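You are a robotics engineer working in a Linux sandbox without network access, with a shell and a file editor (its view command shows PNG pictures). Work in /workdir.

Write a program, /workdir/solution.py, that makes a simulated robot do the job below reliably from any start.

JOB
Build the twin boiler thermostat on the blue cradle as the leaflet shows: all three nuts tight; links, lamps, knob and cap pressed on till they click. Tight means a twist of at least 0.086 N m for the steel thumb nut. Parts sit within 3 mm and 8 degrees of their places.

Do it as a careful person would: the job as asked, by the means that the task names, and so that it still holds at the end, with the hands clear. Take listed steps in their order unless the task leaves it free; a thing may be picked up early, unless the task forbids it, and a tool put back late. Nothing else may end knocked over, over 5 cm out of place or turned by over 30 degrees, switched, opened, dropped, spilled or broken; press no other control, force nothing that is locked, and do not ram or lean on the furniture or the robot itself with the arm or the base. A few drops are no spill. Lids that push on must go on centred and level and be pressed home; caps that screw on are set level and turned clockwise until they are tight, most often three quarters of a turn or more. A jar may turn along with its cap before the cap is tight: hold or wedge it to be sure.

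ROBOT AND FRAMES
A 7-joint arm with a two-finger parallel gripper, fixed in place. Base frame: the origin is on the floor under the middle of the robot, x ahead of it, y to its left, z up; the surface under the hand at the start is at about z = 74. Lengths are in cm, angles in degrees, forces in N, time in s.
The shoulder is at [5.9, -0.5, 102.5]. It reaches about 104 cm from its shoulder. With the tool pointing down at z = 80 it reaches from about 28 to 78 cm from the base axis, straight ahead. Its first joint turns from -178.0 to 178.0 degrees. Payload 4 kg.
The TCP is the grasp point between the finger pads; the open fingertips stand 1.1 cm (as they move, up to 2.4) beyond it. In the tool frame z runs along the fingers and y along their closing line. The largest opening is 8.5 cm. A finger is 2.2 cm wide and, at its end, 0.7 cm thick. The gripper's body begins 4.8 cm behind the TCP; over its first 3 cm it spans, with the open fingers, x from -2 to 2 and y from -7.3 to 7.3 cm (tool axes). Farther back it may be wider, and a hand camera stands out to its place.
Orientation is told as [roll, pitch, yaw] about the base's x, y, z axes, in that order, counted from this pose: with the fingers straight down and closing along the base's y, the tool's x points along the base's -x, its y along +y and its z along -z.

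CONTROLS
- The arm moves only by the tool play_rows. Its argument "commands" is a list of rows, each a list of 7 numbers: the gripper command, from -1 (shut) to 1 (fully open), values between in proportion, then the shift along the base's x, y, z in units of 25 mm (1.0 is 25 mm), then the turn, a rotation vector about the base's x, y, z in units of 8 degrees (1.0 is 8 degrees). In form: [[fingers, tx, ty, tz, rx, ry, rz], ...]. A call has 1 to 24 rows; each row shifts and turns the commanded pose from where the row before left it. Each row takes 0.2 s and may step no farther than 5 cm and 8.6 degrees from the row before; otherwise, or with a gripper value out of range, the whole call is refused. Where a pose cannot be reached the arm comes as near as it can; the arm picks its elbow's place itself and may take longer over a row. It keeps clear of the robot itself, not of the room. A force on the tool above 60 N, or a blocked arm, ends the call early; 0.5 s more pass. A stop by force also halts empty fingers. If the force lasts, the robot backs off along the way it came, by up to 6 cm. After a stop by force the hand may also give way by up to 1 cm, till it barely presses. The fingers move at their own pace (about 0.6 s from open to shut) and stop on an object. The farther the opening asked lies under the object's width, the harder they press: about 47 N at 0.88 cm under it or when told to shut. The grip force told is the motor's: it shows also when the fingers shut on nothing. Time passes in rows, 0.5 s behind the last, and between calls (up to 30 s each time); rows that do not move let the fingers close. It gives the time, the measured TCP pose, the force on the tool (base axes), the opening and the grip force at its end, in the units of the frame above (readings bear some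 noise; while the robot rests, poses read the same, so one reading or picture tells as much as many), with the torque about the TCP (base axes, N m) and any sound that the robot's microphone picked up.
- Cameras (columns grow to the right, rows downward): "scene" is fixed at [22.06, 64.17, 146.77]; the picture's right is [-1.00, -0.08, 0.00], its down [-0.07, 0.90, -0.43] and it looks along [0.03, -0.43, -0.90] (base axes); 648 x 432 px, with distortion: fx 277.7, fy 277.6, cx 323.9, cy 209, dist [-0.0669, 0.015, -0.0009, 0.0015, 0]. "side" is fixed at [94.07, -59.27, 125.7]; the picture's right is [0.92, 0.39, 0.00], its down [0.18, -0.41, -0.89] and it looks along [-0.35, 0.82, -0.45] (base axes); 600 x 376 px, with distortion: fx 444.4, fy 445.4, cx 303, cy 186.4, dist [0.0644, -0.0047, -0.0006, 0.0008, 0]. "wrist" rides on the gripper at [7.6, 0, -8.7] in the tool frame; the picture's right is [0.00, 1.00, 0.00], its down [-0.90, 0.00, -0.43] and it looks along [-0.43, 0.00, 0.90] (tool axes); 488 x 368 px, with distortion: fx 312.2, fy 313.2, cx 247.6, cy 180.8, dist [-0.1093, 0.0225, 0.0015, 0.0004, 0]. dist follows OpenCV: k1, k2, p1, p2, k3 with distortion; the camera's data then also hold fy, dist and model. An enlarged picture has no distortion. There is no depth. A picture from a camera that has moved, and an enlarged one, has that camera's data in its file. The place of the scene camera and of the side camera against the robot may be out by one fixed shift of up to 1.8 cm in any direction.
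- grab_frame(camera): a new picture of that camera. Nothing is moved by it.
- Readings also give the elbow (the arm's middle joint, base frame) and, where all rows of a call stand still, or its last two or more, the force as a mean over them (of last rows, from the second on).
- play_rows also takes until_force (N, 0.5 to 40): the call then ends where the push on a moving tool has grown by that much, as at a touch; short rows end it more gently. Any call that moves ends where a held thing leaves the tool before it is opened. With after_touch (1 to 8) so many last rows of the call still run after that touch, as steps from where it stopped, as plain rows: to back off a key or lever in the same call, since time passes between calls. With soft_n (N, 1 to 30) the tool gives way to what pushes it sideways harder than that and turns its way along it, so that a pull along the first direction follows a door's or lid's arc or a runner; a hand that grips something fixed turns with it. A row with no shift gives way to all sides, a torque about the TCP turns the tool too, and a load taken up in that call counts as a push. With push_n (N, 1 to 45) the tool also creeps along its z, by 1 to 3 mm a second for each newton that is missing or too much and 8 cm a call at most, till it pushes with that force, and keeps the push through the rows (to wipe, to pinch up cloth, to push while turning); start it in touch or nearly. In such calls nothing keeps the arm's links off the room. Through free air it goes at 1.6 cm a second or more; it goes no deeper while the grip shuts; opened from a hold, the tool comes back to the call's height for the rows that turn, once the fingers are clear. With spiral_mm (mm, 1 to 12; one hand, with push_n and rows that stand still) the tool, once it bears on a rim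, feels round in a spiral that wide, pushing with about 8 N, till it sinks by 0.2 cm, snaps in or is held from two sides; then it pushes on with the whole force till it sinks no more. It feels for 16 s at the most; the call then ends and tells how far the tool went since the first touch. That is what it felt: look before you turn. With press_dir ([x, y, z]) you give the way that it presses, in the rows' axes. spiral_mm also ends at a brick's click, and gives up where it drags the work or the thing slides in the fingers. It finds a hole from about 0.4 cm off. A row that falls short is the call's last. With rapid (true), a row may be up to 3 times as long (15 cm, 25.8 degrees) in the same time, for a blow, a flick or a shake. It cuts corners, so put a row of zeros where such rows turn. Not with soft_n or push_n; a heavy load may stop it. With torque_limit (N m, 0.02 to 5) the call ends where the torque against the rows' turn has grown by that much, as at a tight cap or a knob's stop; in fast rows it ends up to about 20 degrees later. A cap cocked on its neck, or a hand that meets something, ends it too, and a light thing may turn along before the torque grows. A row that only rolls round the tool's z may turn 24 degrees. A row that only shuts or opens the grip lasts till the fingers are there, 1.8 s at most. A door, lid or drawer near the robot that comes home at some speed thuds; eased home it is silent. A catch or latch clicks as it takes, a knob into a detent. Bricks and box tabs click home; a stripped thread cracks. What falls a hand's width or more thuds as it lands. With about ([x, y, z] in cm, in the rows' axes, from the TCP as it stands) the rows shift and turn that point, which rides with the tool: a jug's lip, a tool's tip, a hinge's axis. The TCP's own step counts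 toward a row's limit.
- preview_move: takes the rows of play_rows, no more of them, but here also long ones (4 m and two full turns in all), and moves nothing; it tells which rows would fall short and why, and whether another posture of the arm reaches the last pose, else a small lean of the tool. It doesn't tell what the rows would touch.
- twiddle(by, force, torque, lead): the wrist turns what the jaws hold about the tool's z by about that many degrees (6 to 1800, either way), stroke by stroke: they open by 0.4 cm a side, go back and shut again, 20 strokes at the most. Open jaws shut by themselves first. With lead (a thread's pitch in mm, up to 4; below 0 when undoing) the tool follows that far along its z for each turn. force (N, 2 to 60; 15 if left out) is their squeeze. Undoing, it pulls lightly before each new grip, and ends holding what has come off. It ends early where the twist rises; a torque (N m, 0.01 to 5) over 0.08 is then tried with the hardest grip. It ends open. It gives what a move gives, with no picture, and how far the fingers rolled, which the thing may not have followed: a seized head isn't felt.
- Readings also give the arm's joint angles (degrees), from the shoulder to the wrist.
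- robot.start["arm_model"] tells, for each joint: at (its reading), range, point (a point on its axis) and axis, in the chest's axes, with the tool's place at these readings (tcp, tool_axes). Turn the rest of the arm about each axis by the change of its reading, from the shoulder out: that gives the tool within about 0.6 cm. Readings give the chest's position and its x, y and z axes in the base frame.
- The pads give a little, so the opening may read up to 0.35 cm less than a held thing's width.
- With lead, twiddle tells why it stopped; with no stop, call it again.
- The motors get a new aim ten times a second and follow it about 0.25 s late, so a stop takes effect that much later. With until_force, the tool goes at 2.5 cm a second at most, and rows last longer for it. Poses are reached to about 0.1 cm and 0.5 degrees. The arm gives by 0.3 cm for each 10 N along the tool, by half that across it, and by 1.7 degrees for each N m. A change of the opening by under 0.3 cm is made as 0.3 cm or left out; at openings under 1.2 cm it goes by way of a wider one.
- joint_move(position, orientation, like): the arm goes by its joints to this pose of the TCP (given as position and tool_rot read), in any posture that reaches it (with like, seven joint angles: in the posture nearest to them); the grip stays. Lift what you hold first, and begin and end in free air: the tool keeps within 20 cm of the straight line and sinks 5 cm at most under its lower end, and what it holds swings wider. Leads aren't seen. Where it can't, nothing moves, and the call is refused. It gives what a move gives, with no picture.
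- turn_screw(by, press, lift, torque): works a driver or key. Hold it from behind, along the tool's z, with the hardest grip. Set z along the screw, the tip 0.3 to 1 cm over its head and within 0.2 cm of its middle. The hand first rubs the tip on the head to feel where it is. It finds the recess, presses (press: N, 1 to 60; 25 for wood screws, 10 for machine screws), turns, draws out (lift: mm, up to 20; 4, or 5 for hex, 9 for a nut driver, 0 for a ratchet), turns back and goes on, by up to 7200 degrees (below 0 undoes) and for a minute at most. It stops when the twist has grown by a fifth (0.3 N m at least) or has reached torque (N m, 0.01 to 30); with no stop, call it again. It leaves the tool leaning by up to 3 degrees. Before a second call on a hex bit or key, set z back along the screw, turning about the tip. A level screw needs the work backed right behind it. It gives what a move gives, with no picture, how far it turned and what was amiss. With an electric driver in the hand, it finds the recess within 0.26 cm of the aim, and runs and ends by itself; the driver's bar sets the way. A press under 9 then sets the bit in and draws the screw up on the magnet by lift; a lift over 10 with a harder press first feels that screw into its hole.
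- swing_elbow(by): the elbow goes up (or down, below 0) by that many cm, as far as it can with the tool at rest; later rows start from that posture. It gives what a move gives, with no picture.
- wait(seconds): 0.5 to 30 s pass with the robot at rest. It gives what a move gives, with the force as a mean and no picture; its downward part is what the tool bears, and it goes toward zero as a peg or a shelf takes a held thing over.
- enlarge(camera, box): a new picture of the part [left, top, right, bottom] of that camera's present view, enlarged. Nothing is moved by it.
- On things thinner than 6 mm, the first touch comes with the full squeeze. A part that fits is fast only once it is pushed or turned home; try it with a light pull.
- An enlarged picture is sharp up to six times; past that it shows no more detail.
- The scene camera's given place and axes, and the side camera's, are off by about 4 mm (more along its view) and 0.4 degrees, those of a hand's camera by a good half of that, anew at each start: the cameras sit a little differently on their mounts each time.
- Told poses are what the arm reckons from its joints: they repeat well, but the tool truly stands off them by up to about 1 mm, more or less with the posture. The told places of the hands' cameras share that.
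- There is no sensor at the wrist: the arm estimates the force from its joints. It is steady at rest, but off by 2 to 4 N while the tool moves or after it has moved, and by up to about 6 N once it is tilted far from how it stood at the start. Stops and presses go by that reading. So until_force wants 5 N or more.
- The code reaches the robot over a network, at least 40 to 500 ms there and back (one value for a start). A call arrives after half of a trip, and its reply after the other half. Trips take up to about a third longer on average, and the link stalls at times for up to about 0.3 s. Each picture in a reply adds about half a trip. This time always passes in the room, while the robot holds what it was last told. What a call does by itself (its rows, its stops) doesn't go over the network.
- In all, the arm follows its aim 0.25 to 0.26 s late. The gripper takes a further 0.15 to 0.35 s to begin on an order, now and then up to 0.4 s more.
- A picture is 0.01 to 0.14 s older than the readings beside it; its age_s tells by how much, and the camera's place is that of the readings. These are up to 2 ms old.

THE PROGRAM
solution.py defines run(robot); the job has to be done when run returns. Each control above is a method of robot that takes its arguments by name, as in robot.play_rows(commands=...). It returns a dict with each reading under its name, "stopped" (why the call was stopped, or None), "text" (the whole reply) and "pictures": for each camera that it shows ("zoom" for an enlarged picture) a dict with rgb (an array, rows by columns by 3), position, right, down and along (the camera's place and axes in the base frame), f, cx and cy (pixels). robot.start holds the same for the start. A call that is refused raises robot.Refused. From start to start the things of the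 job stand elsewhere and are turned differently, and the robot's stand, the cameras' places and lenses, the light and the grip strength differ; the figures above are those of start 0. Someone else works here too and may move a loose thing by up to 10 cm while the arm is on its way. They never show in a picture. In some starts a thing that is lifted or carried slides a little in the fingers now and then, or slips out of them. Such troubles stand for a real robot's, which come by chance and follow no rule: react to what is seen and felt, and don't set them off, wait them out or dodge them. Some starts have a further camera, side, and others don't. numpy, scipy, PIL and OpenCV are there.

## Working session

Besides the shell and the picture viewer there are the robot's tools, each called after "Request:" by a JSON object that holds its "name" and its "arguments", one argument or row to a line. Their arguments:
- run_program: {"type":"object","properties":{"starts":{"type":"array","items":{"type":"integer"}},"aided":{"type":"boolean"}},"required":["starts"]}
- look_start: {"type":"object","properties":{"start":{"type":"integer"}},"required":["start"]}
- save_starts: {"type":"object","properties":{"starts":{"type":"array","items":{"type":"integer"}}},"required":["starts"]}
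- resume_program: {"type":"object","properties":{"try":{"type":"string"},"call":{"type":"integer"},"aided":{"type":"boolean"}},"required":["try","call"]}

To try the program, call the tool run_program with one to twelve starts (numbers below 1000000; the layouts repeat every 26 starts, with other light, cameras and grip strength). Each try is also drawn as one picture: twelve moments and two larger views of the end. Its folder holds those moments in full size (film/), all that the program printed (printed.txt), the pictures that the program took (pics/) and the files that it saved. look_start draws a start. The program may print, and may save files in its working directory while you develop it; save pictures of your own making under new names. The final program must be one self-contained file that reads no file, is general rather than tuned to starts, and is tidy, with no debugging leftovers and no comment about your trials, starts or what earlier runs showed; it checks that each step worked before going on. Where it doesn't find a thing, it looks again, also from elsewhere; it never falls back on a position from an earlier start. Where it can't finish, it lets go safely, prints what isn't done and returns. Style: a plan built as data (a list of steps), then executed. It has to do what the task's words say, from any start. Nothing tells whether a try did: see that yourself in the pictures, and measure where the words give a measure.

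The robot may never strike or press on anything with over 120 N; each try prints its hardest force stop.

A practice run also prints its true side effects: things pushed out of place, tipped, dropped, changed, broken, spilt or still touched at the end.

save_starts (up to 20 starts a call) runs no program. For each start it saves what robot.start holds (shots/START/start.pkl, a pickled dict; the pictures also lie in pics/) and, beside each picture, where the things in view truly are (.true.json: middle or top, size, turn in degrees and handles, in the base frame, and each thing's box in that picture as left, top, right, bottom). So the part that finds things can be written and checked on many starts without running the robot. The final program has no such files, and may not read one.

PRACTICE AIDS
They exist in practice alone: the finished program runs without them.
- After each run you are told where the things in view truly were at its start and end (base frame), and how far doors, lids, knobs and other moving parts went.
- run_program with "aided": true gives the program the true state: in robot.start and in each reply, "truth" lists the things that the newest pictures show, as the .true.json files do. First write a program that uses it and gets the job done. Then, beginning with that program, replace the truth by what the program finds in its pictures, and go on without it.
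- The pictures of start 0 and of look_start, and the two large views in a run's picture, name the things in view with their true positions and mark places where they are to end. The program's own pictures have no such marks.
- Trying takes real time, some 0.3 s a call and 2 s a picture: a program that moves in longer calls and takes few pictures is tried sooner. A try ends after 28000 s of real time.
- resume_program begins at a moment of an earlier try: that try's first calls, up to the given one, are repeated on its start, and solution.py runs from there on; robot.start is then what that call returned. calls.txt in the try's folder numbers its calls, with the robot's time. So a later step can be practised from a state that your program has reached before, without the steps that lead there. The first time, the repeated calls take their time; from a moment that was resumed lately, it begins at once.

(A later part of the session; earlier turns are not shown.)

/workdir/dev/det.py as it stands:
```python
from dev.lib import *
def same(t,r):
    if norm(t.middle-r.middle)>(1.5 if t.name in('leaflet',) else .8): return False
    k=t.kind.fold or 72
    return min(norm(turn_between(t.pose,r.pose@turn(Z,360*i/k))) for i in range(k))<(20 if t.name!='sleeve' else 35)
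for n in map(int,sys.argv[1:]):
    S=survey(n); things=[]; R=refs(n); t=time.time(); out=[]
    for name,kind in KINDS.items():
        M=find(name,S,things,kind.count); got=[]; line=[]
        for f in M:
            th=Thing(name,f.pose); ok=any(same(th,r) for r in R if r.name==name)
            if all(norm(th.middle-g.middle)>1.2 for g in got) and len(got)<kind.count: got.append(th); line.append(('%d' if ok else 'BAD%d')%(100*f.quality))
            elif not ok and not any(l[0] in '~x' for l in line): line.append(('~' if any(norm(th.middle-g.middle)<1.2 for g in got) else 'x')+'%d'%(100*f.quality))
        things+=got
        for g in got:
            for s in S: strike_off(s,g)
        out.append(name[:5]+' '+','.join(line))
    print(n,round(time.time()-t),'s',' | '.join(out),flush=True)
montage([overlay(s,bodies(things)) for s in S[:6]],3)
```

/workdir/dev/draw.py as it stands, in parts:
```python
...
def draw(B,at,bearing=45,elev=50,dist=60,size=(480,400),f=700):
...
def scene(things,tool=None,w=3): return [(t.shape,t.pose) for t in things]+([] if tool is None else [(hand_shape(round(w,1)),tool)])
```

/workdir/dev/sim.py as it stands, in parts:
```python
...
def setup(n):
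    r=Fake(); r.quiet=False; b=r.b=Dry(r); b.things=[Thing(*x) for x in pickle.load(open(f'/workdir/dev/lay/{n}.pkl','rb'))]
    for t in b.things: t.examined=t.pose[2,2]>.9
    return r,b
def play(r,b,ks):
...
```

```bash
cd /workdir; cat src/i_builder.py; cat dev/sim.py; cat dev/tail.py
```

```text
# ---------------------------------------------------------------------------------------------
# Doing the steps
# ---------------------------------------------------------------------------------------------
SWEEP = 100          # degrees that the fingers turn a nut in one stroke
PITCH = 0.08         # of the studs' thread
THREAD = 0.48        # how far above its seat a nut meets the thread
TIGHT = 0.12         # N m, with a margin over the twist that the job asks for
ATTEMPTS = 8


class Builder(Handler):
    def __init__(self, robot):
        super().__init__(robot)
        self.built = {}

    def put(self, step, T):
        """Lowers the held part onto its seat and lets it go; tells if it was heard to click."""
        arm, home = self.arm, False
        self.insert(T, step.stroke, {"set": 0.25, "press": step.stroke - 0.2, "screw": THREAD + 0.15}[step.finish])
        if step.finish == "press":
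            home = arm.push_home(self.height_over(T), (22, 40))
        if step.finish == "screw":
            arm.follow([moved(spun(arm.aim, -SWEEP * Z, T[:3, 3]), -0.2 * Z)])
        self.let_go(T)
        self.back_off()
        return home

    def set(self, step, part):
        self.inspect(part)

    def press(self, step, part):
        """Presses on a part's top with the shut fingers."""
        self.inspect(part, step.stroke)
        arm, top = self.arm, part.pose @ shift(z=part.shape.high[2] + fingertip(0))
        tool = min((top @ turn(Z, a) @ DOWN for a in range(0, 360, 15)),
                   key=lambda T: norm(turn_between(arm.tool, T)) / 90 + strain(T)
                   - 5 * room(hand_shape(0.0), moved(T, -0.3 * Z), self.others(part), 0.4))
        arm.grip(0)
        self.travel(moved(tool, 3 * Z))
        home = arm.push_home(arm.tool[2, 3] - tool[2, 3], (30, 40, 40), stride=0.3)
        left = arm.tool[2, 3] - tool[2, 3]
        self.back_off()
        arm.grip(OPEN / 2)
        if not home and (left > 0.15 or self.inspect(part, step.stroke) > 0.15):
            raise Trouble(f"the {part.name} does not go home")

    def screw(self, step, nut):
        """Runs a nut down with light strokes, and has the wrist confirm that it is tight."""
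        self.inspect(nut, step.stroke)
        arm, axis, width, others = self.arm, nut.pose[:3, 3], nut.kind.pinches[0].width, self.others(nut)
        homes = [moved(turn(Z, a) @ DOWN, axis + (fingertip(width) + 0.3) * Z) for a in range(0, 360, 10)]
        home = min(homes, key=lambda T: norm(turn_between(arm.tool, T)) / 200 + max(
            min(crowding(tool, width, others, 2) + strain(tool), 9)
            for tool in (spun(T, -a * Z, axis) for a in range(0, SWEEP + 1, 25))))
        arm.opening, tight = width + 0.7, False
        self.travel(moved(home, 4 * Z))
        for turned in range(SWEEP, int(1.7 * 360 * THREAD / PITCH), 2 * SWEEP):
            arm.follow([home], stride=1.0)
            if turned > 0.8 * 360 * THREAD / PITCH or nut.turned:
                arm.follow([spun(home, -0.3 * SWEEP * Z, axis)])
                tight = arm.tighten(0.4 * SWEEP, TIGHT, PITCH)
                if tight:
                    break
                arm.follow([home])
            arm.spin(width, SWEEP, 2)
        nut.turned = True
        self.back_off()
        if self.inspect(nut, step.stroke) > 0.3 or not tight:
            raise Trouble("the nut does not get tight")

    def clear_seat(self, part, seat):
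        """Puts aside the loose things that would be in the part's way, or shut in by it."""
        placed = Thing(part.name, seat.pose)
        for thing in self.loose():
            space = [gap((placed.shape, placed.pose), (thing.shape, moved(thing.pose, rise * Z)), 8) for rise in range(9)]
            if thing is not part and space[0] < 8:
                before = [t for t in self.things if t is not part]
                if min(space) < 0.3 or (self.choose_grip(thing, None, before + [placed])[0] is None
                                        and self.choose_grip(thing, None, before)[0] is not None):
                    self.carry(thing, None)

    def stock_up(self, name, attempt):
        """Looks for what is lost, and for the part that is needed if it isn't known where it is."""
        lost = self.lost is not None
        if lost:
            self.look_round()
        missing = any(sum(t.name == key for t in self.things) < kind.count for key, kind in KINDS.items())
        if lost and missing or not self.loose(name) or "cradle" not in self.built:
            self.survey(6 * (attempt % 3 - 1) if attempt else 0)
        for cradle in (t for t in self.things if t.name == "cradle"):
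            cradle.built_in, self.built["cradle"] = True, cradle
        if not self.loose(name) or "cradle" not in self.built:
            self.mirages = []
            raise Trouble(f"the {name if 'cradle' in self.built else 'cradle'} is not to be seen")

    def do(self, step, attempt):
        if self.hold and (self.hold.thing.name != step.part or attempt % 3 == 2):
            self.carry(self.hold.thing, None)
        if not self.hold:
            self.stock_up(step.part, attempt)
        seat = Place(step.seat, step.stroke, LEAN[step.finish], self.built[step.holder], SWEEP * (step.finish == "screw"))
        part = self.hold.thing if self.hold else min(self.loose(step.part), key=lambda t: distance(t.pose, seat.pose))
        x, y, z = part.pose[:3, 3] - seat.pose[:3, 3]
        begun = (not self.hold and step.finish != "set" and np.hypot(x, y) < 0.35 and z < step.stroke
                 and angle(part.pose[:3, 2], Z) < 8 and (step.finish == "screw" or attempt % 3 < 2))
        if begun:
            part.pose = like(part.name, seat.pose, part.pose)
            self.look_down(part.middle, 18)
        elif not self.hold:
            self.clear_seat(part, seat)
        if begun or not self.put(step, self.carry(part, seat)):
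            getattr(self, step.finish)(step, part)
        part.pose, part.built_in, self.built[step.label] = seat.pose, True, part

    def complete(self, step):
        """Does a step, trying again as long as that makes sense, and tells if it is done."""
        for attempt in range(ATTEMPTS):
            try:
                self.do(step, attempt)
                return True
            except (Trouble, self.arm.robot.Refused) as trouble:
                print(f"{step.label}: {trouble}")
        return False

    def withdraw(self):
        """Puts down what the hand still holds, and takes the hand clear."""
        try:
            if self.hold:
                self.carry(self.hold.thing, None)
        except (Trouble, self.arm.robot.Refused) as trouble:
            print(trouble)
        if self.hold:
            self.arm.follow([moved(self.arm.aim, (TABLE - self.arm.aim[2, 3]) * Z)], 0.5, until_force=7)
            self.let_go(self.arm.tool @ inv(self.hold.grip))
            self.back_off()
        self.arm.follow([raised(self.arm.aim, TABLE + 28)])


def run(robot):
    builder = Builder(robot)
    for number, step in enumerate(PLAN):
        if not builder.complete(step):
            print("Not done:", ", ".join(rest.label for rest in PLAN[number:]))
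            break
    builder.withdraw()
"""Kinematic dry run of the whole plan on a stored layout: python3 -m dev.sim N.. [from=K to=K]"""
from dev.sv import *
OPT=dict(a.split('=') for a in sys.argv[1:] if '=' in a)
class Fake:
    Refused=RuntimeError
    def __init__(s):
        s.start=pickle.load(open('/workdir/shots/2/start.pkl','rb')); s.T=tool_pose(s.start); s.w=8.5; s.t=0; s.notes=[]; s.stop=0
    def reply(s):
        return dict(position=s.T[:3,3].copy(),tool_rot=Rotation.from_matrix((s.T@inv(DOWN))[:3,:3]).as_euler('xyz',degrees=True),width=s.w,stopped=None,text='snap two sides rose to the torque',wrist_force=[0,0,0],t=s.t)
    def play_rows(s,commands,**k):
        b=s.b
        for r in commands:
            r=np.array(r); s.T=moved(spun(s.T,8*r[4:],s.T[:3,3]),2.5*r[1:4]); w=(r[0]+1)*4.25; s.t+=.2
            s.w=max(w,s.stop)
            span,a=posture(s.T)
            if span>73.3 or span<28 or a[3]>117 or abs(a[4])>172 or abs(a[2])>160: s.notes.append('LIMIT %.1f %s'%(span,a.round()))
            m=min([gap((hand_shape(round(s.w,1)),s.T),o,.1) for o in b.others()]+[lowest(hand_shape(round(s.w,1)),s.T)-TABLE]) if not s.quiet else 1
            if m<-.12: s.notes.append('HIT %.2f %s at %s'%(m,[t.name for t in b.things[1:] if gap((hand_shape(round(s.w,1)),s.T),(t.shape,t.pose))<-.1],s.T[:3,3].round()))
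        return s.reply()
    def joint_move(s,**k): return s.reply()
    twiddle=joint_move
class Dry(Builder):
    def note(s,*a): s.arm.robot.notes.append(' '.join(map(str,a)))
    def survey(s,aside=0): pass
    def line_up(s,t,seat): g,w=Builder.line_up(s,t,seat); s.arm.robot.stop=w; return g,w
    def let_go(s,T): s.arm.robot.stop=0; Builder.let_go(s,T)
    def relocate(s,t): return True
    def examine(s,t): s.look_down(t.middle,24+.5*t.shape.radius); t.examined=True
    def measure_hold(s): pass
    def measure_holder(s,h,L): [s.travel(T) for T in L]
    def inspect(s,t,rise=0): return 0
    def insert(s,T,stroke,proud): s.arm.follow([T@s.hold.grip]); s.arm.push_home=lambda *a,**k:True
    def take(s,t,seat):
        s.arm.robot.quiet=False; Builder.take(s,t,seat); s.note('%s(w%.1f t%.0f)'%('take' if t.name==s.part else 'MOVE '+t.name,s.hold.width,angle(s.arm.tool[:3,2],-Z)))
    def drag(s,t):
        at=t.middle; P=t.pose; t0=time.time(); s.arm.drag=lambda by:(setattr(s.arm.robot,'quiet',True),s.arm.follow([M@moved(s.arm.aim,-1.2*Z) for M in by]))
        Builder.drag(s,t); s.arm.robot.quiet=False; s.note('DRAG',t.name,at.round(),(t.middle-at).round(),'r%.0f t%.0f %.0fs'%(turn_between(P,t.pose)[2],angle(s.arm.tool[:3,2],-Z),time.time()-t0))
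def setup(n):
    r=Fake(); r.quiet=False; b=r.b=Dry(r); b.things=[Thing(*x) for x in pickle.load(open(f'/workdir/dev/lay/{n}.pkl','rb'))]
    for t in b.things: t.examined=t.pose[2,2]>.9
    return r,b
def play(r,b,ks):
    out=[]
    for k in ks:
        step=PLAN[k]; b.part=step.part; r.notes=[]; t=time.time(); ok=False
        for attempt in range(3):
            try: b.do(step,attempt); ok=True; break
            except Trouble as e: r.notes.append('TROUBLE '+str(e))
        N=[x for i,x in enumerate(r.notes) if not i or x[:4]!=r.notes[i-1][:4] or x[:4] in('take','MOVE','DRAG')]
        if len(N)>1 or not ok or time.time()-t>20 or 'all' in OPT: out.append('%s: %s%s'%(step.label,' '.join(N),' [%.0fs]'%(time.time()-t) if time.time()-t>20 else ''))
        if not ok: out.append('FAILED'); pickle.dump(([(t.name,t.pose,t.built_in) for t in b.things],k),open('/tmp/fail.pkl','wb')); break
    return out
if __name__=='__main__':
    for n in [int(a) for a in sys.argv[1:] if '=' not in a]:
        r,b=setup(n); t=time.time(); out=play(r,b,range(int(OPT.get('to',20))))
        print('==',n,'%.0fs'%(time.time()-t),' | '.join(out),flush=True)


# ===== DEV ONLY =====
import pickle, time, sys, traceback
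np.set_printoptions(precision=2, suppress=True, linewidth=200)
LOG = open('log.txt', 'w', buffering=1); T0 = time.time(); STATE = dict(calls=0, pic=0, depth=0)
def log(*a): print(' ' * STATE['depth'] + ' '.join(str(x) for x in a), file=LOG)
def rel(A, B): D = inv(A) @ B; return np.r_[D[:3, 3], turn_between(np.eye(4), D)]
class Spy:
    def __init__(s, r): s.r, s.start, s.Refused = r, r.start, r.Refused
    def __getattr__(s, k):
        def f(**a):
            r = getattr(s.r, k)(**a); STATE['calls'] += 1
            if k != 'enlarge':
                o = {x: y for x, y in a.items() if x != 'commands'}
                extra = [l for l in r['text'].split('\n') if l.split(':')[0] not in ('t', 'position', 'tool_rot', 'wrist_force', 'moment', 'width', 'grip_force', 'joint angles', 'elbow', 'chest position', 'chest axes', 'mean force') and not l.startswith('joints allow')]
                log('#%d' % STATE['calls'], k[:4], len(a.get('commands', ())), o or '', 't%.0f' % r['t'], r['position'], 'e', (STATE['b'].arm.aim[:3, 3] - r['position']), 'F', r['wrist_force'], 'w', r['width'], r['grip_force'], 'j3 %.0f' % r['joint angles'][2], ' '.join(extra).replace('the force on the tool changed by as much as was asked', 'TOUCH').replace("; the commanded pose now lies on the row's line, as far along as the tool got", '')[:500])
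            return r
        return f
def _wrap(cls, name):
    f = getattr(cls, name)
    def g(self, *a, **k):
        if name not in ('lower', 'inspect'): log('>', name, *[getattr(x, 'label', None) or x.name for x in a if hasattr(x, 'name') or hasattr(x, 'label')], '(%.0fs)' % (time.time() - T0)); STATE['depth'] += 1
        try: r = f(self, *a, **k)
        except Trouble as e: log('!', name, e); raise
        finally: STATE['depth'] -= 1
        if isinstance(r, (float, bool, np.floating, np.bool_)): log('=', name, round(float(r), 2))
        return r
    setattr(cls, name, g)
for _c in (Lookout, Handler, Builder):
    for _n in list(vars(_c)):
        if _n in ('survey', 'look_round', 'examine', 'make_room', 'drag', 'take', 'bring', 'lower', 'put', 'press', 'screw', 'do', 'inspect', 'withdraw', 'carry'): _wrap(_c, _n)
_fit, _find = fit_pose, find
def fit_pose(shape, T, sights, leeway, others=(), start=None):
    r = _fit(shape, T, sights, leeway, others, start)
    name = next((k for k, v in SHAPES.items() if v is shape), None)
    for s in sights if not STATE.get('quiet') and name and len(sights) <= 2 and STATE['b'].built and not STATE.get('stock') else ():
        STATE['pic'] += 1
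        im = (255 * (s.rgb[..., ::-1] / 255.) ** (1 / 1.4)).astype(np.uint8).copy()
        for u, v in outline(shape, r.pose, s, others).pixels.round().astype(int): im[v, u:u + 2] = (255, 255, 0)
        cv2.putText(im, '%d %s q%.2f s%.2f' % (STATE['pic'], name, r.quality, r.support), (3, 14), 0, .5, (0, 255, 255))
        cv2.imwrite('f%03d.jpg' % STATE['pic'], im)
        if DEV.get('keep'): pickle.dump(dict(name=name, T=T, pose=r.pose, rgb=s.rgb, f=s.f, cx=s.centre[0], cy=s.centre[1], camera=s.camera, tool=s.cover[0][1], width=STATE['b'].arm.width, cast=STATE['b'].eye.cast, leeway=tuple(leeway), others=[(next(k for k, v in SHAPES.items() if v is a), b) for a, b in others]), open('f%03d.pkl' % STATE['pic'], 'wb'))
        m = apply(T, shape.middle)
        log('f%03d' % STATE['pic'], name, 'q%.2f s%.2f v%.2f' % (r.quality, r.support, r.shown), np.r_[(apply(r.pose, shape.middle) - m) @ leeway.axes, turn_between(T, r.pose) @ leeway.axes])
    return r
def find(name, sights, things, *a, **k):
    STATE['quiet'] = True
    try: M = _find(name, sights, things, *a, **k)
    finally: STATE['quiet'] = False
    log('find', name, a[:1], [round(f.quality, 2) for f in M[:3]], *((apply(M[0].pose, SHAPES[name].middle), M[0].pose[2, :3]) if M else ()))
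    return M
def save(b, tag):
    pickle.dump(dict(calls=STATE['calls'], things=[dict(vars(t), kind=None, shape=None) for t in b.things], built={k: b.things.index(t) for k, t in b.built.items()}, aim=b.arm.aim, opening=b.arm.opening,
                     eye={k: v for k, v in vars(b.eye).items() if k != 'arm'}, reply={k: v for k, v in b.arm.reply.items() if k != 'pictures'}), open('state_%s.pkl' % tag, 'wb'))
    log('STATE', tag, 'call', STATE['calls'])
_stock = Lookout.take_stock
def take_stock(self, sights, first=False):
    STATE['stock'] = True; before = list(self.things)
    if DEV.get('keep') and not first: pickle.dump(dict(sights=[dict(rgb=s.rgb, f=s.f, cx=s.centre[0], cy=s.centre[1], camera=s.camera, tool=s.cover[0][1], width=8.5, cast=self.eye.cast) for s in sights], things=[(t.name, t.pose, t.built_in) for t in self.things]), open('stock%03d.pkl' % STATE['calls'], 'wb'))
    _stock(self, sights, first); STATE['stock'] = False
    log('stock: dropped', [t.name for t in before if t not in self.things], 'missing', [k for k, v in KINDS.items() if sum(t.name == k for t in self.things) < v.count])
Lookout.take_stock = take_stock
_do, _init, _run = Builder.do, Builder.__init__, run
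class Stop(BaseException): pass
def do(self, step, *a):
    k = PLAN.index(step)
    if k < DEV.get('first', 0) or k not in DEV.get('only', range(99)): return
    if STATE.get('saved') != k and not self.hold and self.built: save(self, k); STATE['saved'] = k
    if k >= DEV.get('stop', 99): raise Stop()
    return _do(self, step, *a)
def init(self, robot):
    STATE['b'] = self
    if 'state' in DEV:
        S = pickle.load(open(DEV['state'], 'rb')); robot.start = dict(S['reply'], pictures={'wrist': S['eye']['lens']}); STATE['calls'] = S['calls']
    _init(self, robot)
    if 'state' in DEV:
        vars(self.eye).update(S['eye']); self.arm.aim, self.arm.opening = S['aim'], S['opening']
        for d in S['things']:
            t = Thing(d['name'], d['pose']); vars(t).update({k: v for k, v in d.items() if v is not None}); self.things.append(t)
        self.built = {k: self.things[i] for k, i in S['built'].items()}
Builder.do, Builder.__init__ = do, init
def run(robot):
    try: _run(Spy(robot))
    except Stop: pass
    except Exception: log(traceback.format_exc()); print(traceback.format_exc()[-400:])
    if 'extra' in globals(): extra(STATE['b'])
    print('real %.0f s, calls %d' % (time.time() - T0, STATE['calls']))
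```

```bash
cd /workdir; cat src/c1_vision.py src/c2_finding.py; cat dev/draw.py dev/sv.py det.py
```

```text
# ---------------------------------------------------------------------------------------------
# Pictures, and fitting shapes to their edges
# ---------------------------------------------------------------------------------------------
# A colour runs from a pale to a deep tint, each the logarithm of red and of blue over green,
# and has a range of log brightness.
COLOURS = {
    "bench": ((-0.1, -0.17), (-0.25, -0.3), 3.7, 5.2), "blue": ((-0.15, 0.15), (-0.55, 0.45), 3.5, 5.1),
    "navy": ((-0.03, 0.27), (-0.55, 0.8), 3.7, 5.3), "red": ((0.6, -0.14), (1.4, -0.35), 3.9, 5.1),
    "wood": ((0.25, -0.36), (0.38, -0.6), 3.8, 5.3), "white": ((0, 0), (0.05, -0.05), 4.7, 5.6),
    "steel": ((0, 0), (0.1, -0.03), 4.3, 5.6), "dark": ((-0.02, -0.02), (0.02, 0), 3.5, 4.9),
    "black": ((0.03, -0.03), (0.35, -0.08), 2.5, 4.2), "brass": ((0.06, -0.45), (0.2, -1.2), 3.6, 5.4),
    "copper": ((0.25, -0.33), (0.5, -0.6), 3.9, 5.2), "pink": ((0.28, 0.03), (0.58, 0.12), 4.1, 5.3),
    "cream": ((0.04, -0.17), (0.1, -0.3), 4.5, 5.5), "brown": ((0.22, -0.18), (0.55, -0.38), 3.9, 5.0),
    "orange": ((0.48, -0.52), (0.85, -1.2), 4.0, 5.2), "green": ((-0.45, -0.38), (-1.1, -0.8), 4.3, 5.4),
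}
USUAL_BENCH = (-0.17, -0.26)


def tones(rgb):
    red, green, blue = np.moveaxis(np.log(rgb + np.float32(8)), -1, 0)
    return np.stack([red - green, blue - green, (red + green + blue) / 3], -1)


def colour_cast(rgb):
    """How far the bench's green is off its usual tone."""
    pixels = tones(rgb).reshape(-1, 3)
    off = pixels[pixels[:, 2] > 4.2, :2] - USUAL_BENCH
    near = np.linalg.norm(off, axis=1) < 0.15
    return np.median(off[near], axis=0) if near.sum() > 1000 else np.zeros(2)


class Sight:
    """A picture without distortion, with the pose of its camera (right, down, along)."""

    def __init__(self, picture, camera, cover=(), cast=(0, 0)):
        self.rgb = picture["rgb"]
        self.tones = tones(cv2.GaussianBlur(self.rgb.astype(np.float32), (0, 0), 0.7)) - np.float32([*cast, 0])
        self.f, self.centre = picture["f"], np.array([picture["cx"], picture["cy"]])
        self.size = np.array(self.rgb.shape[1::-1])
        self.camera, self.cover = camera, list(cover)
        self.matrix = np.array([[self.f, 0, picture["cx"]], [0, self.f, picture["cy"]], [0, 0, 1]]) @ inv(camera)[:3]
        self.layers = {}
        self.open = np.ones(self.rgb.shape[:2], bool)
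        for shape, T in self.cover:
            self.open &= ~grown(silhouette(self, shape.solids, T), 3)
        self.unexplained = self.open.astype(np.float32)

    @property
    def eye(self):
        return self.camera[:3, 3]

    def depth(self, points):
        return (np.asarray(points) - self.eye) @ self.camera[:3, 2]

    def project(self, points):
        points = np.asarray(points)
        if not points.size:
            return points[..., :2]
        return cv2.perspectiveTransform(points.reshape(1, -1, 3), self.matrix).reshape(*points.shape[:-1], 2)

    def shows(self, points, border=2):
        pixels = self.project(points)
        return ((pixels >= border) & (pixels < self.size - 1 - border)).all(-1)

    def rays(self, pixels):
        flat = (np.asarray(pixels, float) - self.centre) / self.f
        return np.concatenate([flat, np.ones_like(flat[..., :1])], -1) @ self.camera[:3, :3].T

    def on_level(self, pixels, z):
        rays = self.rays(pixels)
        return self.eye + rays * ((z - self.eye[2]) / np.minimum(rays[..., 2], -1e-3))[..., None]

    def likeness(self, colour):
        """How like that colour each pixel is, from 0 to 1."""
        if colour not in self.layers:
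            pale, deep, darkest, brightest = map(np.float32, COLOURS[colour])
            tint, light = self.tones[..., :2] - pale, self.tones[..., 2]
            nearest = (tint @ (deep - pale) / norm(deep - pale) ** 2).clip(0, 1)[..., None] * (deep - pale)
            slack = 0.04 + 0.09 * np.linalg.norm(pale + nearest, axis=-1)
            misfit = ((tint - nearest) ** 2).sum(-1) / slack ** 2 + ((light - light.clip(darkest, brightest)) / 0.15) ** 2
            glare = (light > 5.35) * (colour in ("brass", "copper", "cream"))
            if colour == "black":
                glare = (light < 4.9) & ((self.tones[..., :2] ** 2).sum(-1) < 0.01)
            self.layers[colour] = np.maximum(1 / (1 + (misfit / 3) ** 3), 0.55 * glare).astype(np.float32)
        return self.layers[colour]

    def read(self, layer, points):
        """A layer's values where rows of points show; zero outside the picture."""
        return cv2.remap(layer, self.project(points.astype(np.float32)), None, cv2.INTER_LINEAR)

    def evidence(self, colour):
        """What speaks for (above 0) or against something new of that colour at each pixel."""
        return self.unexplained * (self.likeness(colour) - np.float32(0.35))

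    def gradients(self, level):
        """Colour gradients as (cos, sin) of the doubled angle times the squared strength."""
        if level not in self.layers:
            image = self.rgb.astype(np.float32)
            for _ in range(level):
                image = cv2.pyrDown(image)
            image = cv2.GaussianBlur(image, (0, 0), 0.6 if level else 1.0)
            scale = 1 / np.sqrt(cv2.GaussianBlur(image, (0, 0), 4) + 15)
            gx, gy = (cv2.Scharr(image, -1, *d) * scale / 32 for d in ((1, 0), (0, 1)))
            self.layers[level] = np.dstack([(gx * gx - gy * gy).sum(2), 2 * (gx * gy).sum(2)])
        return self.layers[level]

    def edge_strength(self, pixels, normals, level):
        """The strength (0 to 1) of an edge across each normal, at rows of pixels, one for each normal."""
        found = cv2.remap(self.gradients(level), (pixels / 2 ** level).astype(np.float32), None, cv2.INTER_LINEAR)
        nx, ny = normals.T.astype(np.float32)
        across = found[..., 0] * (nx * nx - ny * ny) + found[..., 1] * (2 * nx * ny)
        strength = np.sqrt(np.maximum(2 * across - np.hypot(found[..., 0], found[..., 1]), 0))
        return strength / (strength + 0.35)

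    def nearest_edges(self, pixels, normals, width, level):
        """The offset (pixels) along each normal of the likeliest edge, and its strength."""
        steps = np.arange(-int(2 * width) - 1, int(2 * width) + 2)
        line = self.edge_strength(pixels + 2 ** level * steps[:, None, None] * normals, normals, level).T
        left, mid, right, steps = line[:, :-2], line[:, 1:-1], line[:, 2:], steps[1:-1]
        worth = np.where((mid >= left) & (mid > right), mid * np.exp(-0.5 * (steps / width) ** 2), 0)
        rows, best = np.arange(len(mid)), worth.argmax(1)
        left, mid, right = left[rows, best], mid[rows, best], right[rows, best]
        fine = np.clip(0.5 * (left - right) / np.minimum(left - 2 * mid + right, -1e-6), -0.5, 0.5)
        return (steps[best] + fine) * 2 ** level, np.where(worth[rows, best] > 0, mid, 0)


def unhidden(points, sight, others):
    seen = sight.shows(points)
    for shape, T in list(others) + sight.cover:
        if seen.any():
            seen[seen] = ~shape.hides(T, points[seen], sight.eye)
    return seen


Outline = namedtuple("Outline", "points pixels normals slopes weight")


def outline(shape, T, sight, others=(), count=500):
    """Points on the visible edges; slopes tell how a point's shift moves it along its normal."""
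    a, b, n1, n2 = shape.edges.transpose(1, 0, 2)
    to_eye = apply(inv(T), sight.eye) - a
    front1, front2 = (n1 * to_eye).sum(1) > 0, (n2 * to_eye).sum(1) > 0
    weight = np.where(front1 != front2, shape.rim_weight, shape.face_weight * front1)
    edge = np.flatnonzero(weight)
    a, b = apply(T, a[edge]), apply(T, b[edge])
    span = sight.project(b) - sight.project(a)
    length = np.minimum(np.linalg.norm(span, axis=1), 3000)
    ends = np.cumsum(length)
    marks = np.arange(1.0, ends[-1], np.clip(ends[-1] / (2 * count), 2.5, 12))
    k = np.searchsorted(ends, marks)
    share = 1 - (ends[k] - marks) / length[k]
    points = a[k] + share[:, None] * (b - a)[k]
    seen = unhidden(points, sight, [(shape, T)] + list(others))
    k, points = k[seen], points[seen]
    pixels, normals = sight.project(points), unit(span[k]) @ [[0, 1], [-1, 0]]
    slopes = np.c_[sight.f * normals, -(normals * (pixels - sight.centre)).sum(1)]
    slopes = slopes @ sight.camera[:3, :3].T / sight.depth(points)[:, None]
    return Outline(points, pixels, normals, slopes, weight[edge[k]])


def surface(shape, T, sight, others=()):
    """Points (own frame) spread over what shows of a shape, and their colours; also the share that shows."""
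    points, normals, colours = shape.skin
    facing = (unit(apply(inv(T), sight.eye) - points) * normals).sum(1) * (0.7 + 0.3 * normals @ T[2, :3])
    facing = facing > np.arange(len(points)) % 10 / 10 + 0.05
    points, colours = points[facing], colours[facing]
    seen = unhidden(apply(T, points), sight, [(shape, T)] + list(others))
    return points[seen], colours[seen], seen.mean()


def colour_match(sight, points, colours):
    """The sum of the likenesses, for each row of points."""
    return sum(sight.read(sight.likeness(c), points[:, colours == c]).sum(1) for c in set(colours))


# How far a pose may be off: shifts (cm) along the axes, then turns (degrees) about them.
Leeway = namedtuple("Leeway", "sigma axes", defaults=[np.eye(3)])
Fit = namedtuple("Fit", "pose quality support shown")


def search_pose(shape, T, sights, leeway, others=(), rounds=5):
    """Finds the pose roughly, by drawing poses and narrowing in on those that match best."""
    dice, sigma, pivot = np.random.default_rng(1), np.array(leeway.sigma, float), apply(T, shape.middle)
    mean, spread = np.zeros(6), np.eye(6)
    for _ in range(rounds):
        now = stepped(T, mean * sigma, leeway.axes, pivot)[0]
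        views = [(s, outline(shape, now, s, others, 150), *surface(shape, now, s, others)[:2]) for s in sights]
        views = [view for view in views if len(view[1].points) > 5 and len(view[2]) > 5]
        if not views:
            break
        for _ in range(2):
            draws = dice.multivariate_normal(mean, spread, 200)
            poses = stepped(T, draws * sigma, leeway.axes, pivot)
            edges, colour = 0, 0
            for sight, rim, points, colours in views:
                pixels = sight.project(apply(poses @ inv(now), rim.points))
                blur = min(np.median(pixels.std(0)) / 2, np.ptp(rim.pixels, axis=0).min() / 12)
                level = int(np.log2(np.clip(blur, 1, 8)))
                edges += sight.edge_strength(pixels, rim.normals, level) @ rim.weight
                colour += colour_match(sight, apply(poses, points), colours)
            worth = (edges / sum(v[1].weight.sum() for v in views) + colour / sum(len(v[2]) for v in views)
                     - 0.004 * (draws ** 2).sum(1))
            best = draws[np.argsort(-worth)[:20]]
            spread = 0.7 * (best - mean).T @ (best - mean) / len(best) + 0.15 * spread
            mean = best.mean(0)
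    return stepped(T, mean * sigma, leeway.axes, pivot)[0]


def fit_pose(shape, T, sights, leeway, others=(), start=None):
    """Settles the pose on the nearest edges, within the leeway about T; it may start from elsewhere.

    The shape may show a little larger or smaller than it is, which makes a seventh unknown.
    """
    pivot, prior = apply(T, shape.middle), np.diag(1 / np.r_[leeway.sigma, 0.02 / shape.radius] ** 2)
    now = T if start is None else start
    for width in (4, 3, 2, 2, 1.5):
        rows = []
        middle = apply(now, shape.middle)
        for sight in sights:
            rim = outline(shape, now, sight, others)
            if len(rim.points) > 5:
                scale = sight.f / sight.depth(middle)
                level = int(width * scale > 150)
                offsets, strength = sight.nearest_edges(rim.pixels, rim.normals, width, level)
                blur = np.hypot(0.3 * width * 2 ** level, 0.008 * scale)
                arms = rim.points - middle
                slopes = np.c_[rim.slopes @ leeway.axes, np.radians(np.cross(arms, rim.slopes)) @ leeway.axes,
                               (arms * rim.slopes).sum(1)]
                rows.append(np.c_[slopes / blur, offsets / blur, strength, rim.weight])
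        if not rows:
            return Fit(T, 0.0, 0.0, 0.0)
        slopes, (offsets, strength, weight) = np.vstack(rows)[:, :7], np.vstack(rows)[:, 7:].T
        gone = np.r_[(middle - pivot) @ leeway.axes, turn_between(T, now) @ leeway.axes, 0]
        trust = strength ** 2 * weight * min(1, 60 / weight.sum())
        step = np.zeros(7)
        for _ in range(5):
            weighted = slopes.T * trust / (1 + ((offsets - slopes @ step) / 1.5) ** 2) ** 2
            step = np.linalg.solve(weighted @ slopes + prior, weighted @ offsets - prior @ gone)
        now = stepped(now, step[:6], leeway.axes, middle)[0]
    support = weight @ (np.minimum(strength / 0.5, 1) / (1 + ((offsets - slopes @ step) / 2) ** 4)) / weight.sum()
    faces = [(s, *surface(shape, now, s, others)) for s in sights]
    colour = sum(np.sum(colour_match(s, apply(now, p)[None], c)) for s, p, c, _ in faces)
    colour /= max(sum(len(face[1]) for face in faces), 1)
    return Fit(now, float(np.sqrt(support * colour)), support, max(face[3] for face in faces))


def find_pose(shape, T, sights, leeway, others=()):
    return fit_pose(shape, T, sights, leeway, others, search_pose(shape, T, sights, leeway, others))


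def camera_error(shots):
    """The hand camera's true pose in its told frame, from where pictures show the open pads."""
    sights = [Sight(picture, inv(tool) @ camera_pose(picture)) for picture, tool in shots]
    seen = find_pose(Shape(pads(OPEN)), np.eye(4), sights, Leeway([0.25, 0.25, 0.3, 0.1, 0.03, 0.15]))
    return inv(sights[0].camera) @ inv(seen.pose) @ sights[0].camera


# ---------------------------------------------------------------------------------------------
# Finding things in a set of pictures
# ---------------------------------------------------------------------------------------------
FOUND = 0.33
BENCH_SIDE = 45      # the bearing at which the bench stands, roughly
LYING = ("control", "limiter", "sleeve")


def find_bench(sights):
    """The bench, from the light strips along its front edge and its two ends."""
    step, half = 0.4, SHAPES["bench"].high[0] - 0.6
    xs, ys = np.arange(-100, 100, step), np.arange(15, 80, step)
    grid, span = np.dstack([*np.meshgrid(xs, ys), np.zeros((len(ys), len(xs)))]), round(2 * half / step)

    def ridges(light):
        return np.nan_to_num(light - np.maximum(np.roll(light, 3, 0), np.roll(light, -3, 0))).clip(0).mean(1)

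    options = []
    for yaw in range(BENCH_SIDE - 105, BENCH_SIDE - 75):
        T = shift(z=TABLE) @ turn(Z, yaw)
        seen = sum(s.read(s.open.astype(np.float32), apply(T, grid)) for s in sights)
        light = sum(s.read(s.tones[..., 2] * s.open, apply(T, grid)) for s in sights) / np.where(seen > 0.9, seen, np.nan)
        front, ends = ridges(light), ridges(light.T)
        ends = ends[:-span] + ends[span:]
        options.append((front.max() + ends.max(), T @ shift(xs[ends.argmax()] + half, ys[front.argmax()] - 0.6)))
    return Thing("bench", max(options, key=lambda option: option[0])[1])


def silhouette(sight, solids, T):
    mask = np.zeros(sight.size[::-1], np.uint8)
    for solid in solids:
        points = apply(T, solid.points)
        if sight.depth(points).min() > 0.5:
            cv2.fillConvexPoly(mask, cv2.convexHull(sight.project(points).round().astype(np.int32)), 1)
    return mask


def grown(mask, pixels):
    return cv2.dilate(mask, np.ones((2 * pixels + 1,) * 2, np.uint8)) > 0


def fringe(sight, thing):
    """By how many pixels a thing's outline may be off."""
    return int(np.clip(0.12 * sight.f / max(sight.depth(thing.middle), 5), 2, 8))


def strike_off(sight, thing):
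    """Marks the pixels that a thing accounts for."""
    for colour in {solid.colour for solid in thing.shape.solids} - {"bench"}:
        mask = silhouette(sight, [s for s in thing.shape.solids if s.colour == colour], thing.pose)
        if mask.any():
            mask = grown(mask, fringe(sight, thing))
            sight.unexplained[mask & (sight.likeness(colour) > 0.3) if thing.kind.decks else mask] = 0


@functools.lru_cache(maxsize=None)
def plan_view(name, k):
    """A resting thing from above, about the middle of its main colour: pose, points, colours and a ring round it."""
    shape, T = SHAPES[name], rests(name)[k].pose
    points, normals, colours = shape.skin
    eye = np.array([3.0, -8.0, 45.0])
    points = apply(T, points)
    share = (colours[:, None] == colours).mean(1)
    seen = (unit(eye - points) * (normals @ T[:3, :3].T)).sum(1) * share / share.max() > np.arange(len(points)) % 20 / 20
    seen = np.flatnonzero(seen & ~shape.hides(T, points, eye) & (points[:, 2] < 12))[:50]
    points, colours = points[seen], colours[seen]
    main = shape.solids[0].colour if shape.solids[0].colour in colours else colours[0]
    anchor = points[colours == main].mean(0) * [1, 1, 0]
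    corners = apply(T, shape.points)
    corners = corners[corners[:, 2] < 12]
    corners = corners[cv2.convexHull(corners[:, :2].astype(np.float32), returnPoints=False).ravel()]
    corners = np.vstack([corners, corners[:1]])
    way = np.r_[0, np.linalg.norm(np.diff(corners[:, :2], axis=0), axis=1).cumsum()]
    ring = np.array([np.interp(np.linspace(0, way[-1], 30, endpoint=False), way, c) for c in corners.T]).T
    ring += unit(np.cross(np.roll(ring, -1, axis=0) - np.roll(ring, 1, axis=0), Z)) * (0.3 + 0.04 * shape.radius)
    return moved(T, -anchor), points - anchor, colours, main, ring[~shape.hides(T, ring, eye)] - anchor


def spots(sights, colour, z, size, step):
    """Places at height z where the pictures show patches of a colour that are about that size."""
    found = []
    for sight in sights:
        blur = 0.5 * size * sight.f / (sight.eye[2] - z)
        patches = cv2.blur(sight.likeness(colour) * sight.unexplained, (int(3 * blur) + 1,) * 2)
        skip = int(blur / 4) + 1
        found.append(sight.on_level(np.argwhere(patches[::skip, ::skip] > 0.25)[:, ::-1] * skip, z))
    found = np.concatenate(found)
    found = found[np.unique((found[:, :2] / step).round() @ [1, 1e4], return_index=True)[1]]
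    return found[np.linalg.norm((found - SHOULDER)[:, :2], axis=1) < 105][:30000]


def hunches(name, sights, things, fallen, near):
    """Rough poses at which the pictures show a thing's colours: a few for each of the likeliest places."""
    shape, kind = SHAPES[name], KINDS[name]
    decks = [(t.pose[2, 3] + z, t) for t in (things if kind.pinches else things[:1]) for z in t.kind.decks]
    poses, scores = [], []
    for k in range(1, len(rests(name))) if fallen else range(1 + (name in LYING)):
        rest, points, colours, main, ring = plan_view(name, k)
        key, step = points[colours == main], max(0.25, shape.radius / 10)
        layers = [{c: s.evidence(c) for c in {*colours}} for s in sights]
        strange = [s.unexplained * (1 - s.likeness("bench")) for s in sights]

        def score(seeds, yaw):
            inside, outside = (np.float32(seeds)[:, None] + np.float32(apply(turn(Z, yaw), p)) for p in (points, ring))
            total, views = np.zeros(len(seeds)), np.ones(len(seeds))
            for s, layer, odd in zip(sights, layers, strange):
                k = s.shows(seeds, -s.f * shape.radius / 40)
                if k.any():
                    total[k] += sum(s.read(layer[c], inside[k][:, colours == c]).sum(1) for c in layer) / len(points)
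                    total[k] -= (0.7 * s.read(layer[main], outside[k]).clip(0) + 0.3 * s.read(odd, outside[k])).mean(1)
                    views[k] += s.read(s.unexplained, inside[k]).mean(1)
            return total / np.sqrt(views)

        seeds = []
        for level, deck in decks:
            found = spots(sights, main, level + key[:, 2].mean(), key[:, :2].std(0).min(), step) * [1, 1, 0] + level * Z
            seeds.append(found[deck.shape.distance(apply(inv(deck.pose), found)) < 0.2])
        seeds = np.concatenate(seeds)
        for t in things if kind.pinches else ():
            seeds = seeds[t.shape.distance(apply(inv(t.pose), seeds + 0.15 * Z)) > 0]
        seeds = seeds if near is None else seeds[np.linalg.norm((seeds - near)[:, :2], axis=1) < shape.radius + 1]
        period = 360 if abs(rest[2, 2]) < 0.99 or not kind.pinches else 360 / kind.fold if kind.fold else 1
        yaws = [yaw for yaw in np.arange(0, period, 8 if shape.radius > 8 else 20)
                if len(seeds) and (kind.pinches or abs(wrap(yaw + 90 - BENCH_SIDE)) < 70)]
        if len(seeds) > 400:
            seeds = seeds[np.argsort(-np.maximum.reduce([score(seeds, yaw) for yaw in yaws[::2]]))[:400]]
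        for yaw in yaws:
            worth = score(seeds, yaw)
            for i in np.argsort(-worth)[:40]:
                if worth[i] > -0.05:
                    poses.append(moved(turn(Z, yaw) @ rest, seeds[i]))
                    scores.append(worth[i])
    poses = np.array([poses[i] for i in np.argsort(scores)[::-1]]).reshape(-1, 4, 4)
    places = apply(poses, shape.middle[None])[:, 0] / min(shape.radius, 6)
    looks = np.c_[poses[:, :3, 2], poses[:, 2, :2] ** 2, poses[:, :3, 0] * (kind.fold == 1)]
    chosen = []
    for i, most in zip(spaced(places, 0.9, 4), (7, 2, 2, 1)):
        here = np.linalg.norm(places - places[i], axis=1) < 0.45
        chosen += list(poses[here][spaced(looks[here], 0.7, most)])
    docked = [rack.pose @ shift(x, 0, z) @ turn(Z, yaw) for rack in things if rack.name == "rack"
              for x, z in RACK_HOLES.get(name, ()) for yaw in (range(0, 360 // kind.fold, 45) if kind.fold else [0])]
    return chosen + [T for T in docked if not fallen and any(
        s.read(s.evidence(shape.solids[0].colour), apply(T, shape.skin[0])[None]).clip(0).mean() > 0.02 for s in sights)]


def best_views(shape, T, sights, most=3):
    """The sharpest pictures of a thing, one from each place."""
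    points = apply(T, shape.skin[0][:60])[None]
    worth = [s.read(s.open.astype(np.float32), points).mean() ** 2 * s.f / s.depth(points[0]).mean() for s in sights]
    ranked = [sights[i] for i in np.argsort(worth)[::-1] if worth[i] > 0.1 * max(worth)]
    return [ranked[i] for i in spaced(np.array([s.eye for s in ranked]), 1, most)]


def standing_out(thing, sights):
    """Near 1 where a thing covers something new, and has the bench or known things all round it."""
    inside, around = [], []
    for sight in sights:
        mask = silhouette(sight, thing.shape.solids, thing.pose)
        core, near, far = (grown(mask, k * fringe(sight, thing)) for k in range(3))
        inside.append(sight.unexplained[core & sight.open])
        around.append(np.maximum(sight.likeness("bench"), 1 - sight.unexplained)[far & ~near & sight.open])
    inside, around = np.concatenate(inside), np.concatenate(around)
    return float(np.sqrt(inside.mean() * around.mean())) if len(inside) and len(around) else 0.0


def find(name, sights, things, fallen=False, near=None):
    """The best matches for a kind of thing among what the known things leave unexplained."""
    shape, kind = SHAPES[name], KINDS[name]
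    reach, lean = 0.3 + shape.radius / 10, 6 if name in LYING[:2] else 1.0 if kind.pinches else 0.1
    widest = [s for s in sights if not any(o.f < s.f and norm(o.eye - s.eye) < 1 for o in sights)]
    matches = []
    for T in [T for way in {False, fallen} for T in hunches(name, widest, things, way, near)]:
        views = best_views(shape, T, sights)
        leeway = Leeway([reach, reach, 0.15 + lean / 12, lean, lean, 12 if kind.fold or T[2, 2] < 0.9 else 0.01])
        fit = find_pose(shape, T, views, leeway, bodies(things))
        if fit.quality > 0.2:
            matches.append(fit._replace(quality=fit.quality * standing_out(Thing(name, fit.pose), views)))
    return sorted(matches, key=lambda fit: -fit.quality)
"""Model drawings."""
from dev.lib import *
COL=dict(bench=(90,120,90),blue=(160,90,40),navy=(140,50,20),red=(40,40,200),wood=(90,150,200),white=(235,235,235),steel=(180,180,180),dark=(80,80,80),black=(35,35,35),brass=(40,180,210),copper=(60,110,190),pink=(170,150,230),cream=(190,225,235),brown=(60,80,130),orange=(20,130,240),green=(60,200,60))
def draw(B,at,bearing=45,elev=50,dist=60,size=(480,400),f=700):
    at=np.array(at,float); d=apply(turn(Z,bearing),[np.cos(np.radians(elev)),0,-np.sin(np.radians(elev))]); r=unit(np.cross(d,Z)); C=pose(np.c_[r,np.cross(d,r),d],at-dist*d)
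    W,H=size; u,v=np.meshgrid(np.arange(W),np.arange(H)); rays=np.dstack([(u-W/2)/f,(v-H/2)/f,np.ones((H,W))])@C[:3,:3].T
    zb=np.full((H,W),1e9); im=np.full((H,W,3),60,np.uint8)
    for sh,T in B:
        for s in sh.solids:
            P=apply(inv(C)@T,s.points)
            if P[:,2].min()>1:
                px=P[:,:2]/P[:,2:]*f+[W/2,H/2]; (a,c),(b,e)=px.min(0).clip(0,[W,H]).astype(int),(px.max(0)+2).clip(0,[W,H]).astype(int)
            else: a,c,b,e=0,0,W,H
            if b<=a or e<=c: continue
            o=apply(inv(T),C[:3,3]); R=rays[c:e,a:b]@T[:3,:3]; rate=R@s.planes[:,:3].T; t=(s.planes[:,3]-s.planes[:,:3]@o)/np.where(rate==0,1e-9,rate)
            en=np.where(rate<0,t,-1e9); k=en.argmax(-1); en=en.max(-1); hit=(en<np.where(rate>=0,t,1e9).min(-1))&(en>0)&(en<zb[c:e,a:b])
            sh_=.65+.35*(s.planes[k,:3]@T[:3,:3].T@unit([-.3,.2,1]))
            zb[c:e,a:b][hit]=en[hit]; im[c:e,a:b][hit]=(sh_[...,None]*COL[s.colour])[hit]
    return im
def scene(things,tool=None,w=3): return [(t.shape,t.pose) for t in things]+([] if tool is None else [(hand_shape(round(w,1)),tool)])
"""Offline: the first survey of a run, from its pics folder."""
from dev.lib import *
import types
def pic(f):
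    d=json.load(open(f[:-4]+'.json')); d['rgb']=cv2.imread(f)[...,::-1].copy(); return d
MOUNT=None
def builder(run):
    run=glob.glob(f'/workdir/runs/{run}')[0]; w=pic(run+'/pics/000_wrist.png'); n=int(run.split('start')[-1])
    S=pickle.load(open('/workdir/shots/2/start.pkl','rb')); mount=inv(tool_pose(S))@camera_pose(S['pictures']['wrist'])
    st=glob.glob(run+'/state_*.pkl')
    if st: mount=pickle.load(open(st[0],'rb'))['eye']['mount']
    b=Builder(types.SimpleNamespace(start=S,Refused=RuntimeError)); b.eye.mount=mount; b.eye.lens=w
    Z=[pic(f) for f in sorted(glob.glob(run+'/pics/*_zoom.png'))]
    return b,[(p,camera_pose(p)@inv(mount),8.5) for p in Z]
def first(run):
    b,shots=builder(run); shots=shots[:21]; b.eye.calibrate(shots[::3]); return b,[b.eye.develop(s) for s in shots]
"""Survey regression: det.py N.. (old surveys) or RUN..; stores the layout in dev/lay/N.pkl"""
from dev.sv import *
os.makedirs('dev/lay',exist_ok=True)
def same(t,r):
    if norm(t.middle-r.middle)>(1.5 if t.name in('leaflet',) else .9): return False
    k=t.kind.fold or 72
    return min(norm(turn_between(t.pose,r.pose@turn(Z,360*i/k))) for i in range(k))<(20 if t.name!='sleeve' else 35)
_find=find
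for a in sys.argv[1:]:
    n=int(a.split('start')[-1])%26; t=time.time()
    if 'start' in a: b,S=first(a)
    else: b,_=builder('022_start2'); S=survey(n,('wide','tile'))
    R=refs(n) if n in SURVEYS else [Thing(*x) for x in pickle.load(open(f'dev/lay/{n}.pkl','rb'))] if os.path.exists(f'dev/lay/{n}.pkl') else None
    out=[]
    def find(name,*x,**k):
        M=_find(name,*x,**k); ok=lambda f:R is None or any(same(Thing(name,f.pose),r) for r in R if r.name==name)
        out.append(name[:4]+(':NONE' if not M else (' %d' if ok(M[0]) else ' BAD%d')%(100*M[0].quality)+''.join('x%d'%(100*f.quality) for f in [f for f in M[1:] if not ok(f) and f.quality>.8*M[0].quality][:1]))); return M
    b.things=[find_bench([s for s in S if s.f<350])]; b.take_stock(S,True); B=b.things[0].pose
    print(a,round(time.time()-t),'s bench',B[:2,3],round(heading(B[:3,0])),' '.join(o for o in out if 'B' in o or 'x' in o[4:] or 'N' in o or int(o[-2:])<55),flush=True)
    if not os.path.exists(f'dev/lay/{n}.pkl'): pickle.dump([(t.name,t.pose) for t in b.things],open(f'dev/lay/{n}.pkl','wb'))
```

```bash
cd /workdir; cat dev/lib.py; ls dev dev/lay; cat > /tmp/l21.py <<'E'
from dev.sim import *
from dev.draw import draw,scene
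r,b=setup(21); print(play(r,b,range(13)))
pickle.dump(([(t.name,t.pose,t.built_in) for t in b.things],{k:b.things.index(t) for k,t in b.built.items()},r.T),open('/tmp/s21.pkl','wb'))
cv2.imwrite('v.png',draw(scene(b.things),[55,35,74],45,89,170,(900,600),1100))
E
cp /tmp/l21.py dev/tmp.py; time python3 -m dev.tmp
```

```text
import sys,glob,pickle,json,time,os
sys.path.insert(0,'/workdir')
from dev_common import load,montage,proj,rectify
for _f in sorted(glob.glob('/workdir/src/*.py')): exec(compile(open(_f).read(),_f,'exec'))
np.set_printoptions(precision=2,suppress=True,linewidth=170)
def place(x,y,z,yaw): return shift(x,y,z)@turn(Z,yaw)
def overlay(s,things,gain=1.3,scale=1,others=True):
    im=(255*(s.rgb[...,::-1]/255.)**(1/gain)).astype(np.uint8).copy()
    if scale!=1: im=cv2.resize(im,None,fx=scale,fy=scale,interpolation=cv2.INTER_CUBIC)
    for k,(sh,T) in enumerate(things):
        if not s.shows(apply(T,sh.points)).any(): continue
        o=outline(sh,T,s,things[:k]+things[k+1:] if others else [],700)
        for u,v in np.round((o.pixels+.5)*scale-.5).astype(int): im[v,u:u+2]=(255,255,0)
    return im
def truth(n):
    th={}
    for f in glob.glob(f'/workdir/shots/{n%26}/pics/*.true.json'):
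        for t in json.load(open(f))['things']: th[t['name'],tuple(t['centre'])]=t
    return list(th.values())
NAMES={'back plate':'plate','brass immersion sleeve':'sleeve','control thermostat':'control','safety limiter':'limiter','clamp bar':'bar','terminal block':'terminal','cable gland':'gland','housing hood':'hood','link plug':'link','steel thumb nut':'nut','setting knob':'knob'}
SURVEYS={0:'009_start0',3:'010_start3',**{n:f'011_start{n}' for n in (5,8,9,12,14,17,22,23)}}
def survey(n,tags=('wide',)):
    D=[p for p in load(f'/workdir/runs/{SURVEYS[n]}/survey.pkl') if p['tag'] in tags]
    cast=colour_cast(np.concatenate([p['rgb'] for p in D]))
    E=camera_error([(p,p['tool']) for p in load(f'/workdir/runs/{SURVEYS[n]}/survey.pkl') if p['tag']=='wide'][:4])
    return [Sight(p,camera_pose(p)@E,[(hand_shape(8.5,True,False),p['tool'])],cast) for p in D]
def refs(n): return [Thing(*a) for a in pickle.load(open('/workdir/dev/ref.pkl','rb'))[n]]
dev:
ba.py
det.py
dims.py
draw.py
ed.py
eyes.pkl
flip_t.py
lay
lib.py
off.py
old_builder.py
parts.py
ref.pkl
ref.py
ref0.pkl
sim.py
stock_t.py
sv.py
tail.py
x1.py
x2.py
x3.py
x4.py
x5.py
x6.py
x7.py
x_drag.py
xlib.py

dev/lay:
0.pkl
1.pkl
12.pkl
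13.pkl
14.pkl
17.pkl
2.pkl
21.pkl
22.pkl
23.pkl
3.pkl
5.pkl
6.pkl
8.pkl
9.pkl
[]
real	0m15.654s
user	0m24.554s
sys	0m0.602s
```

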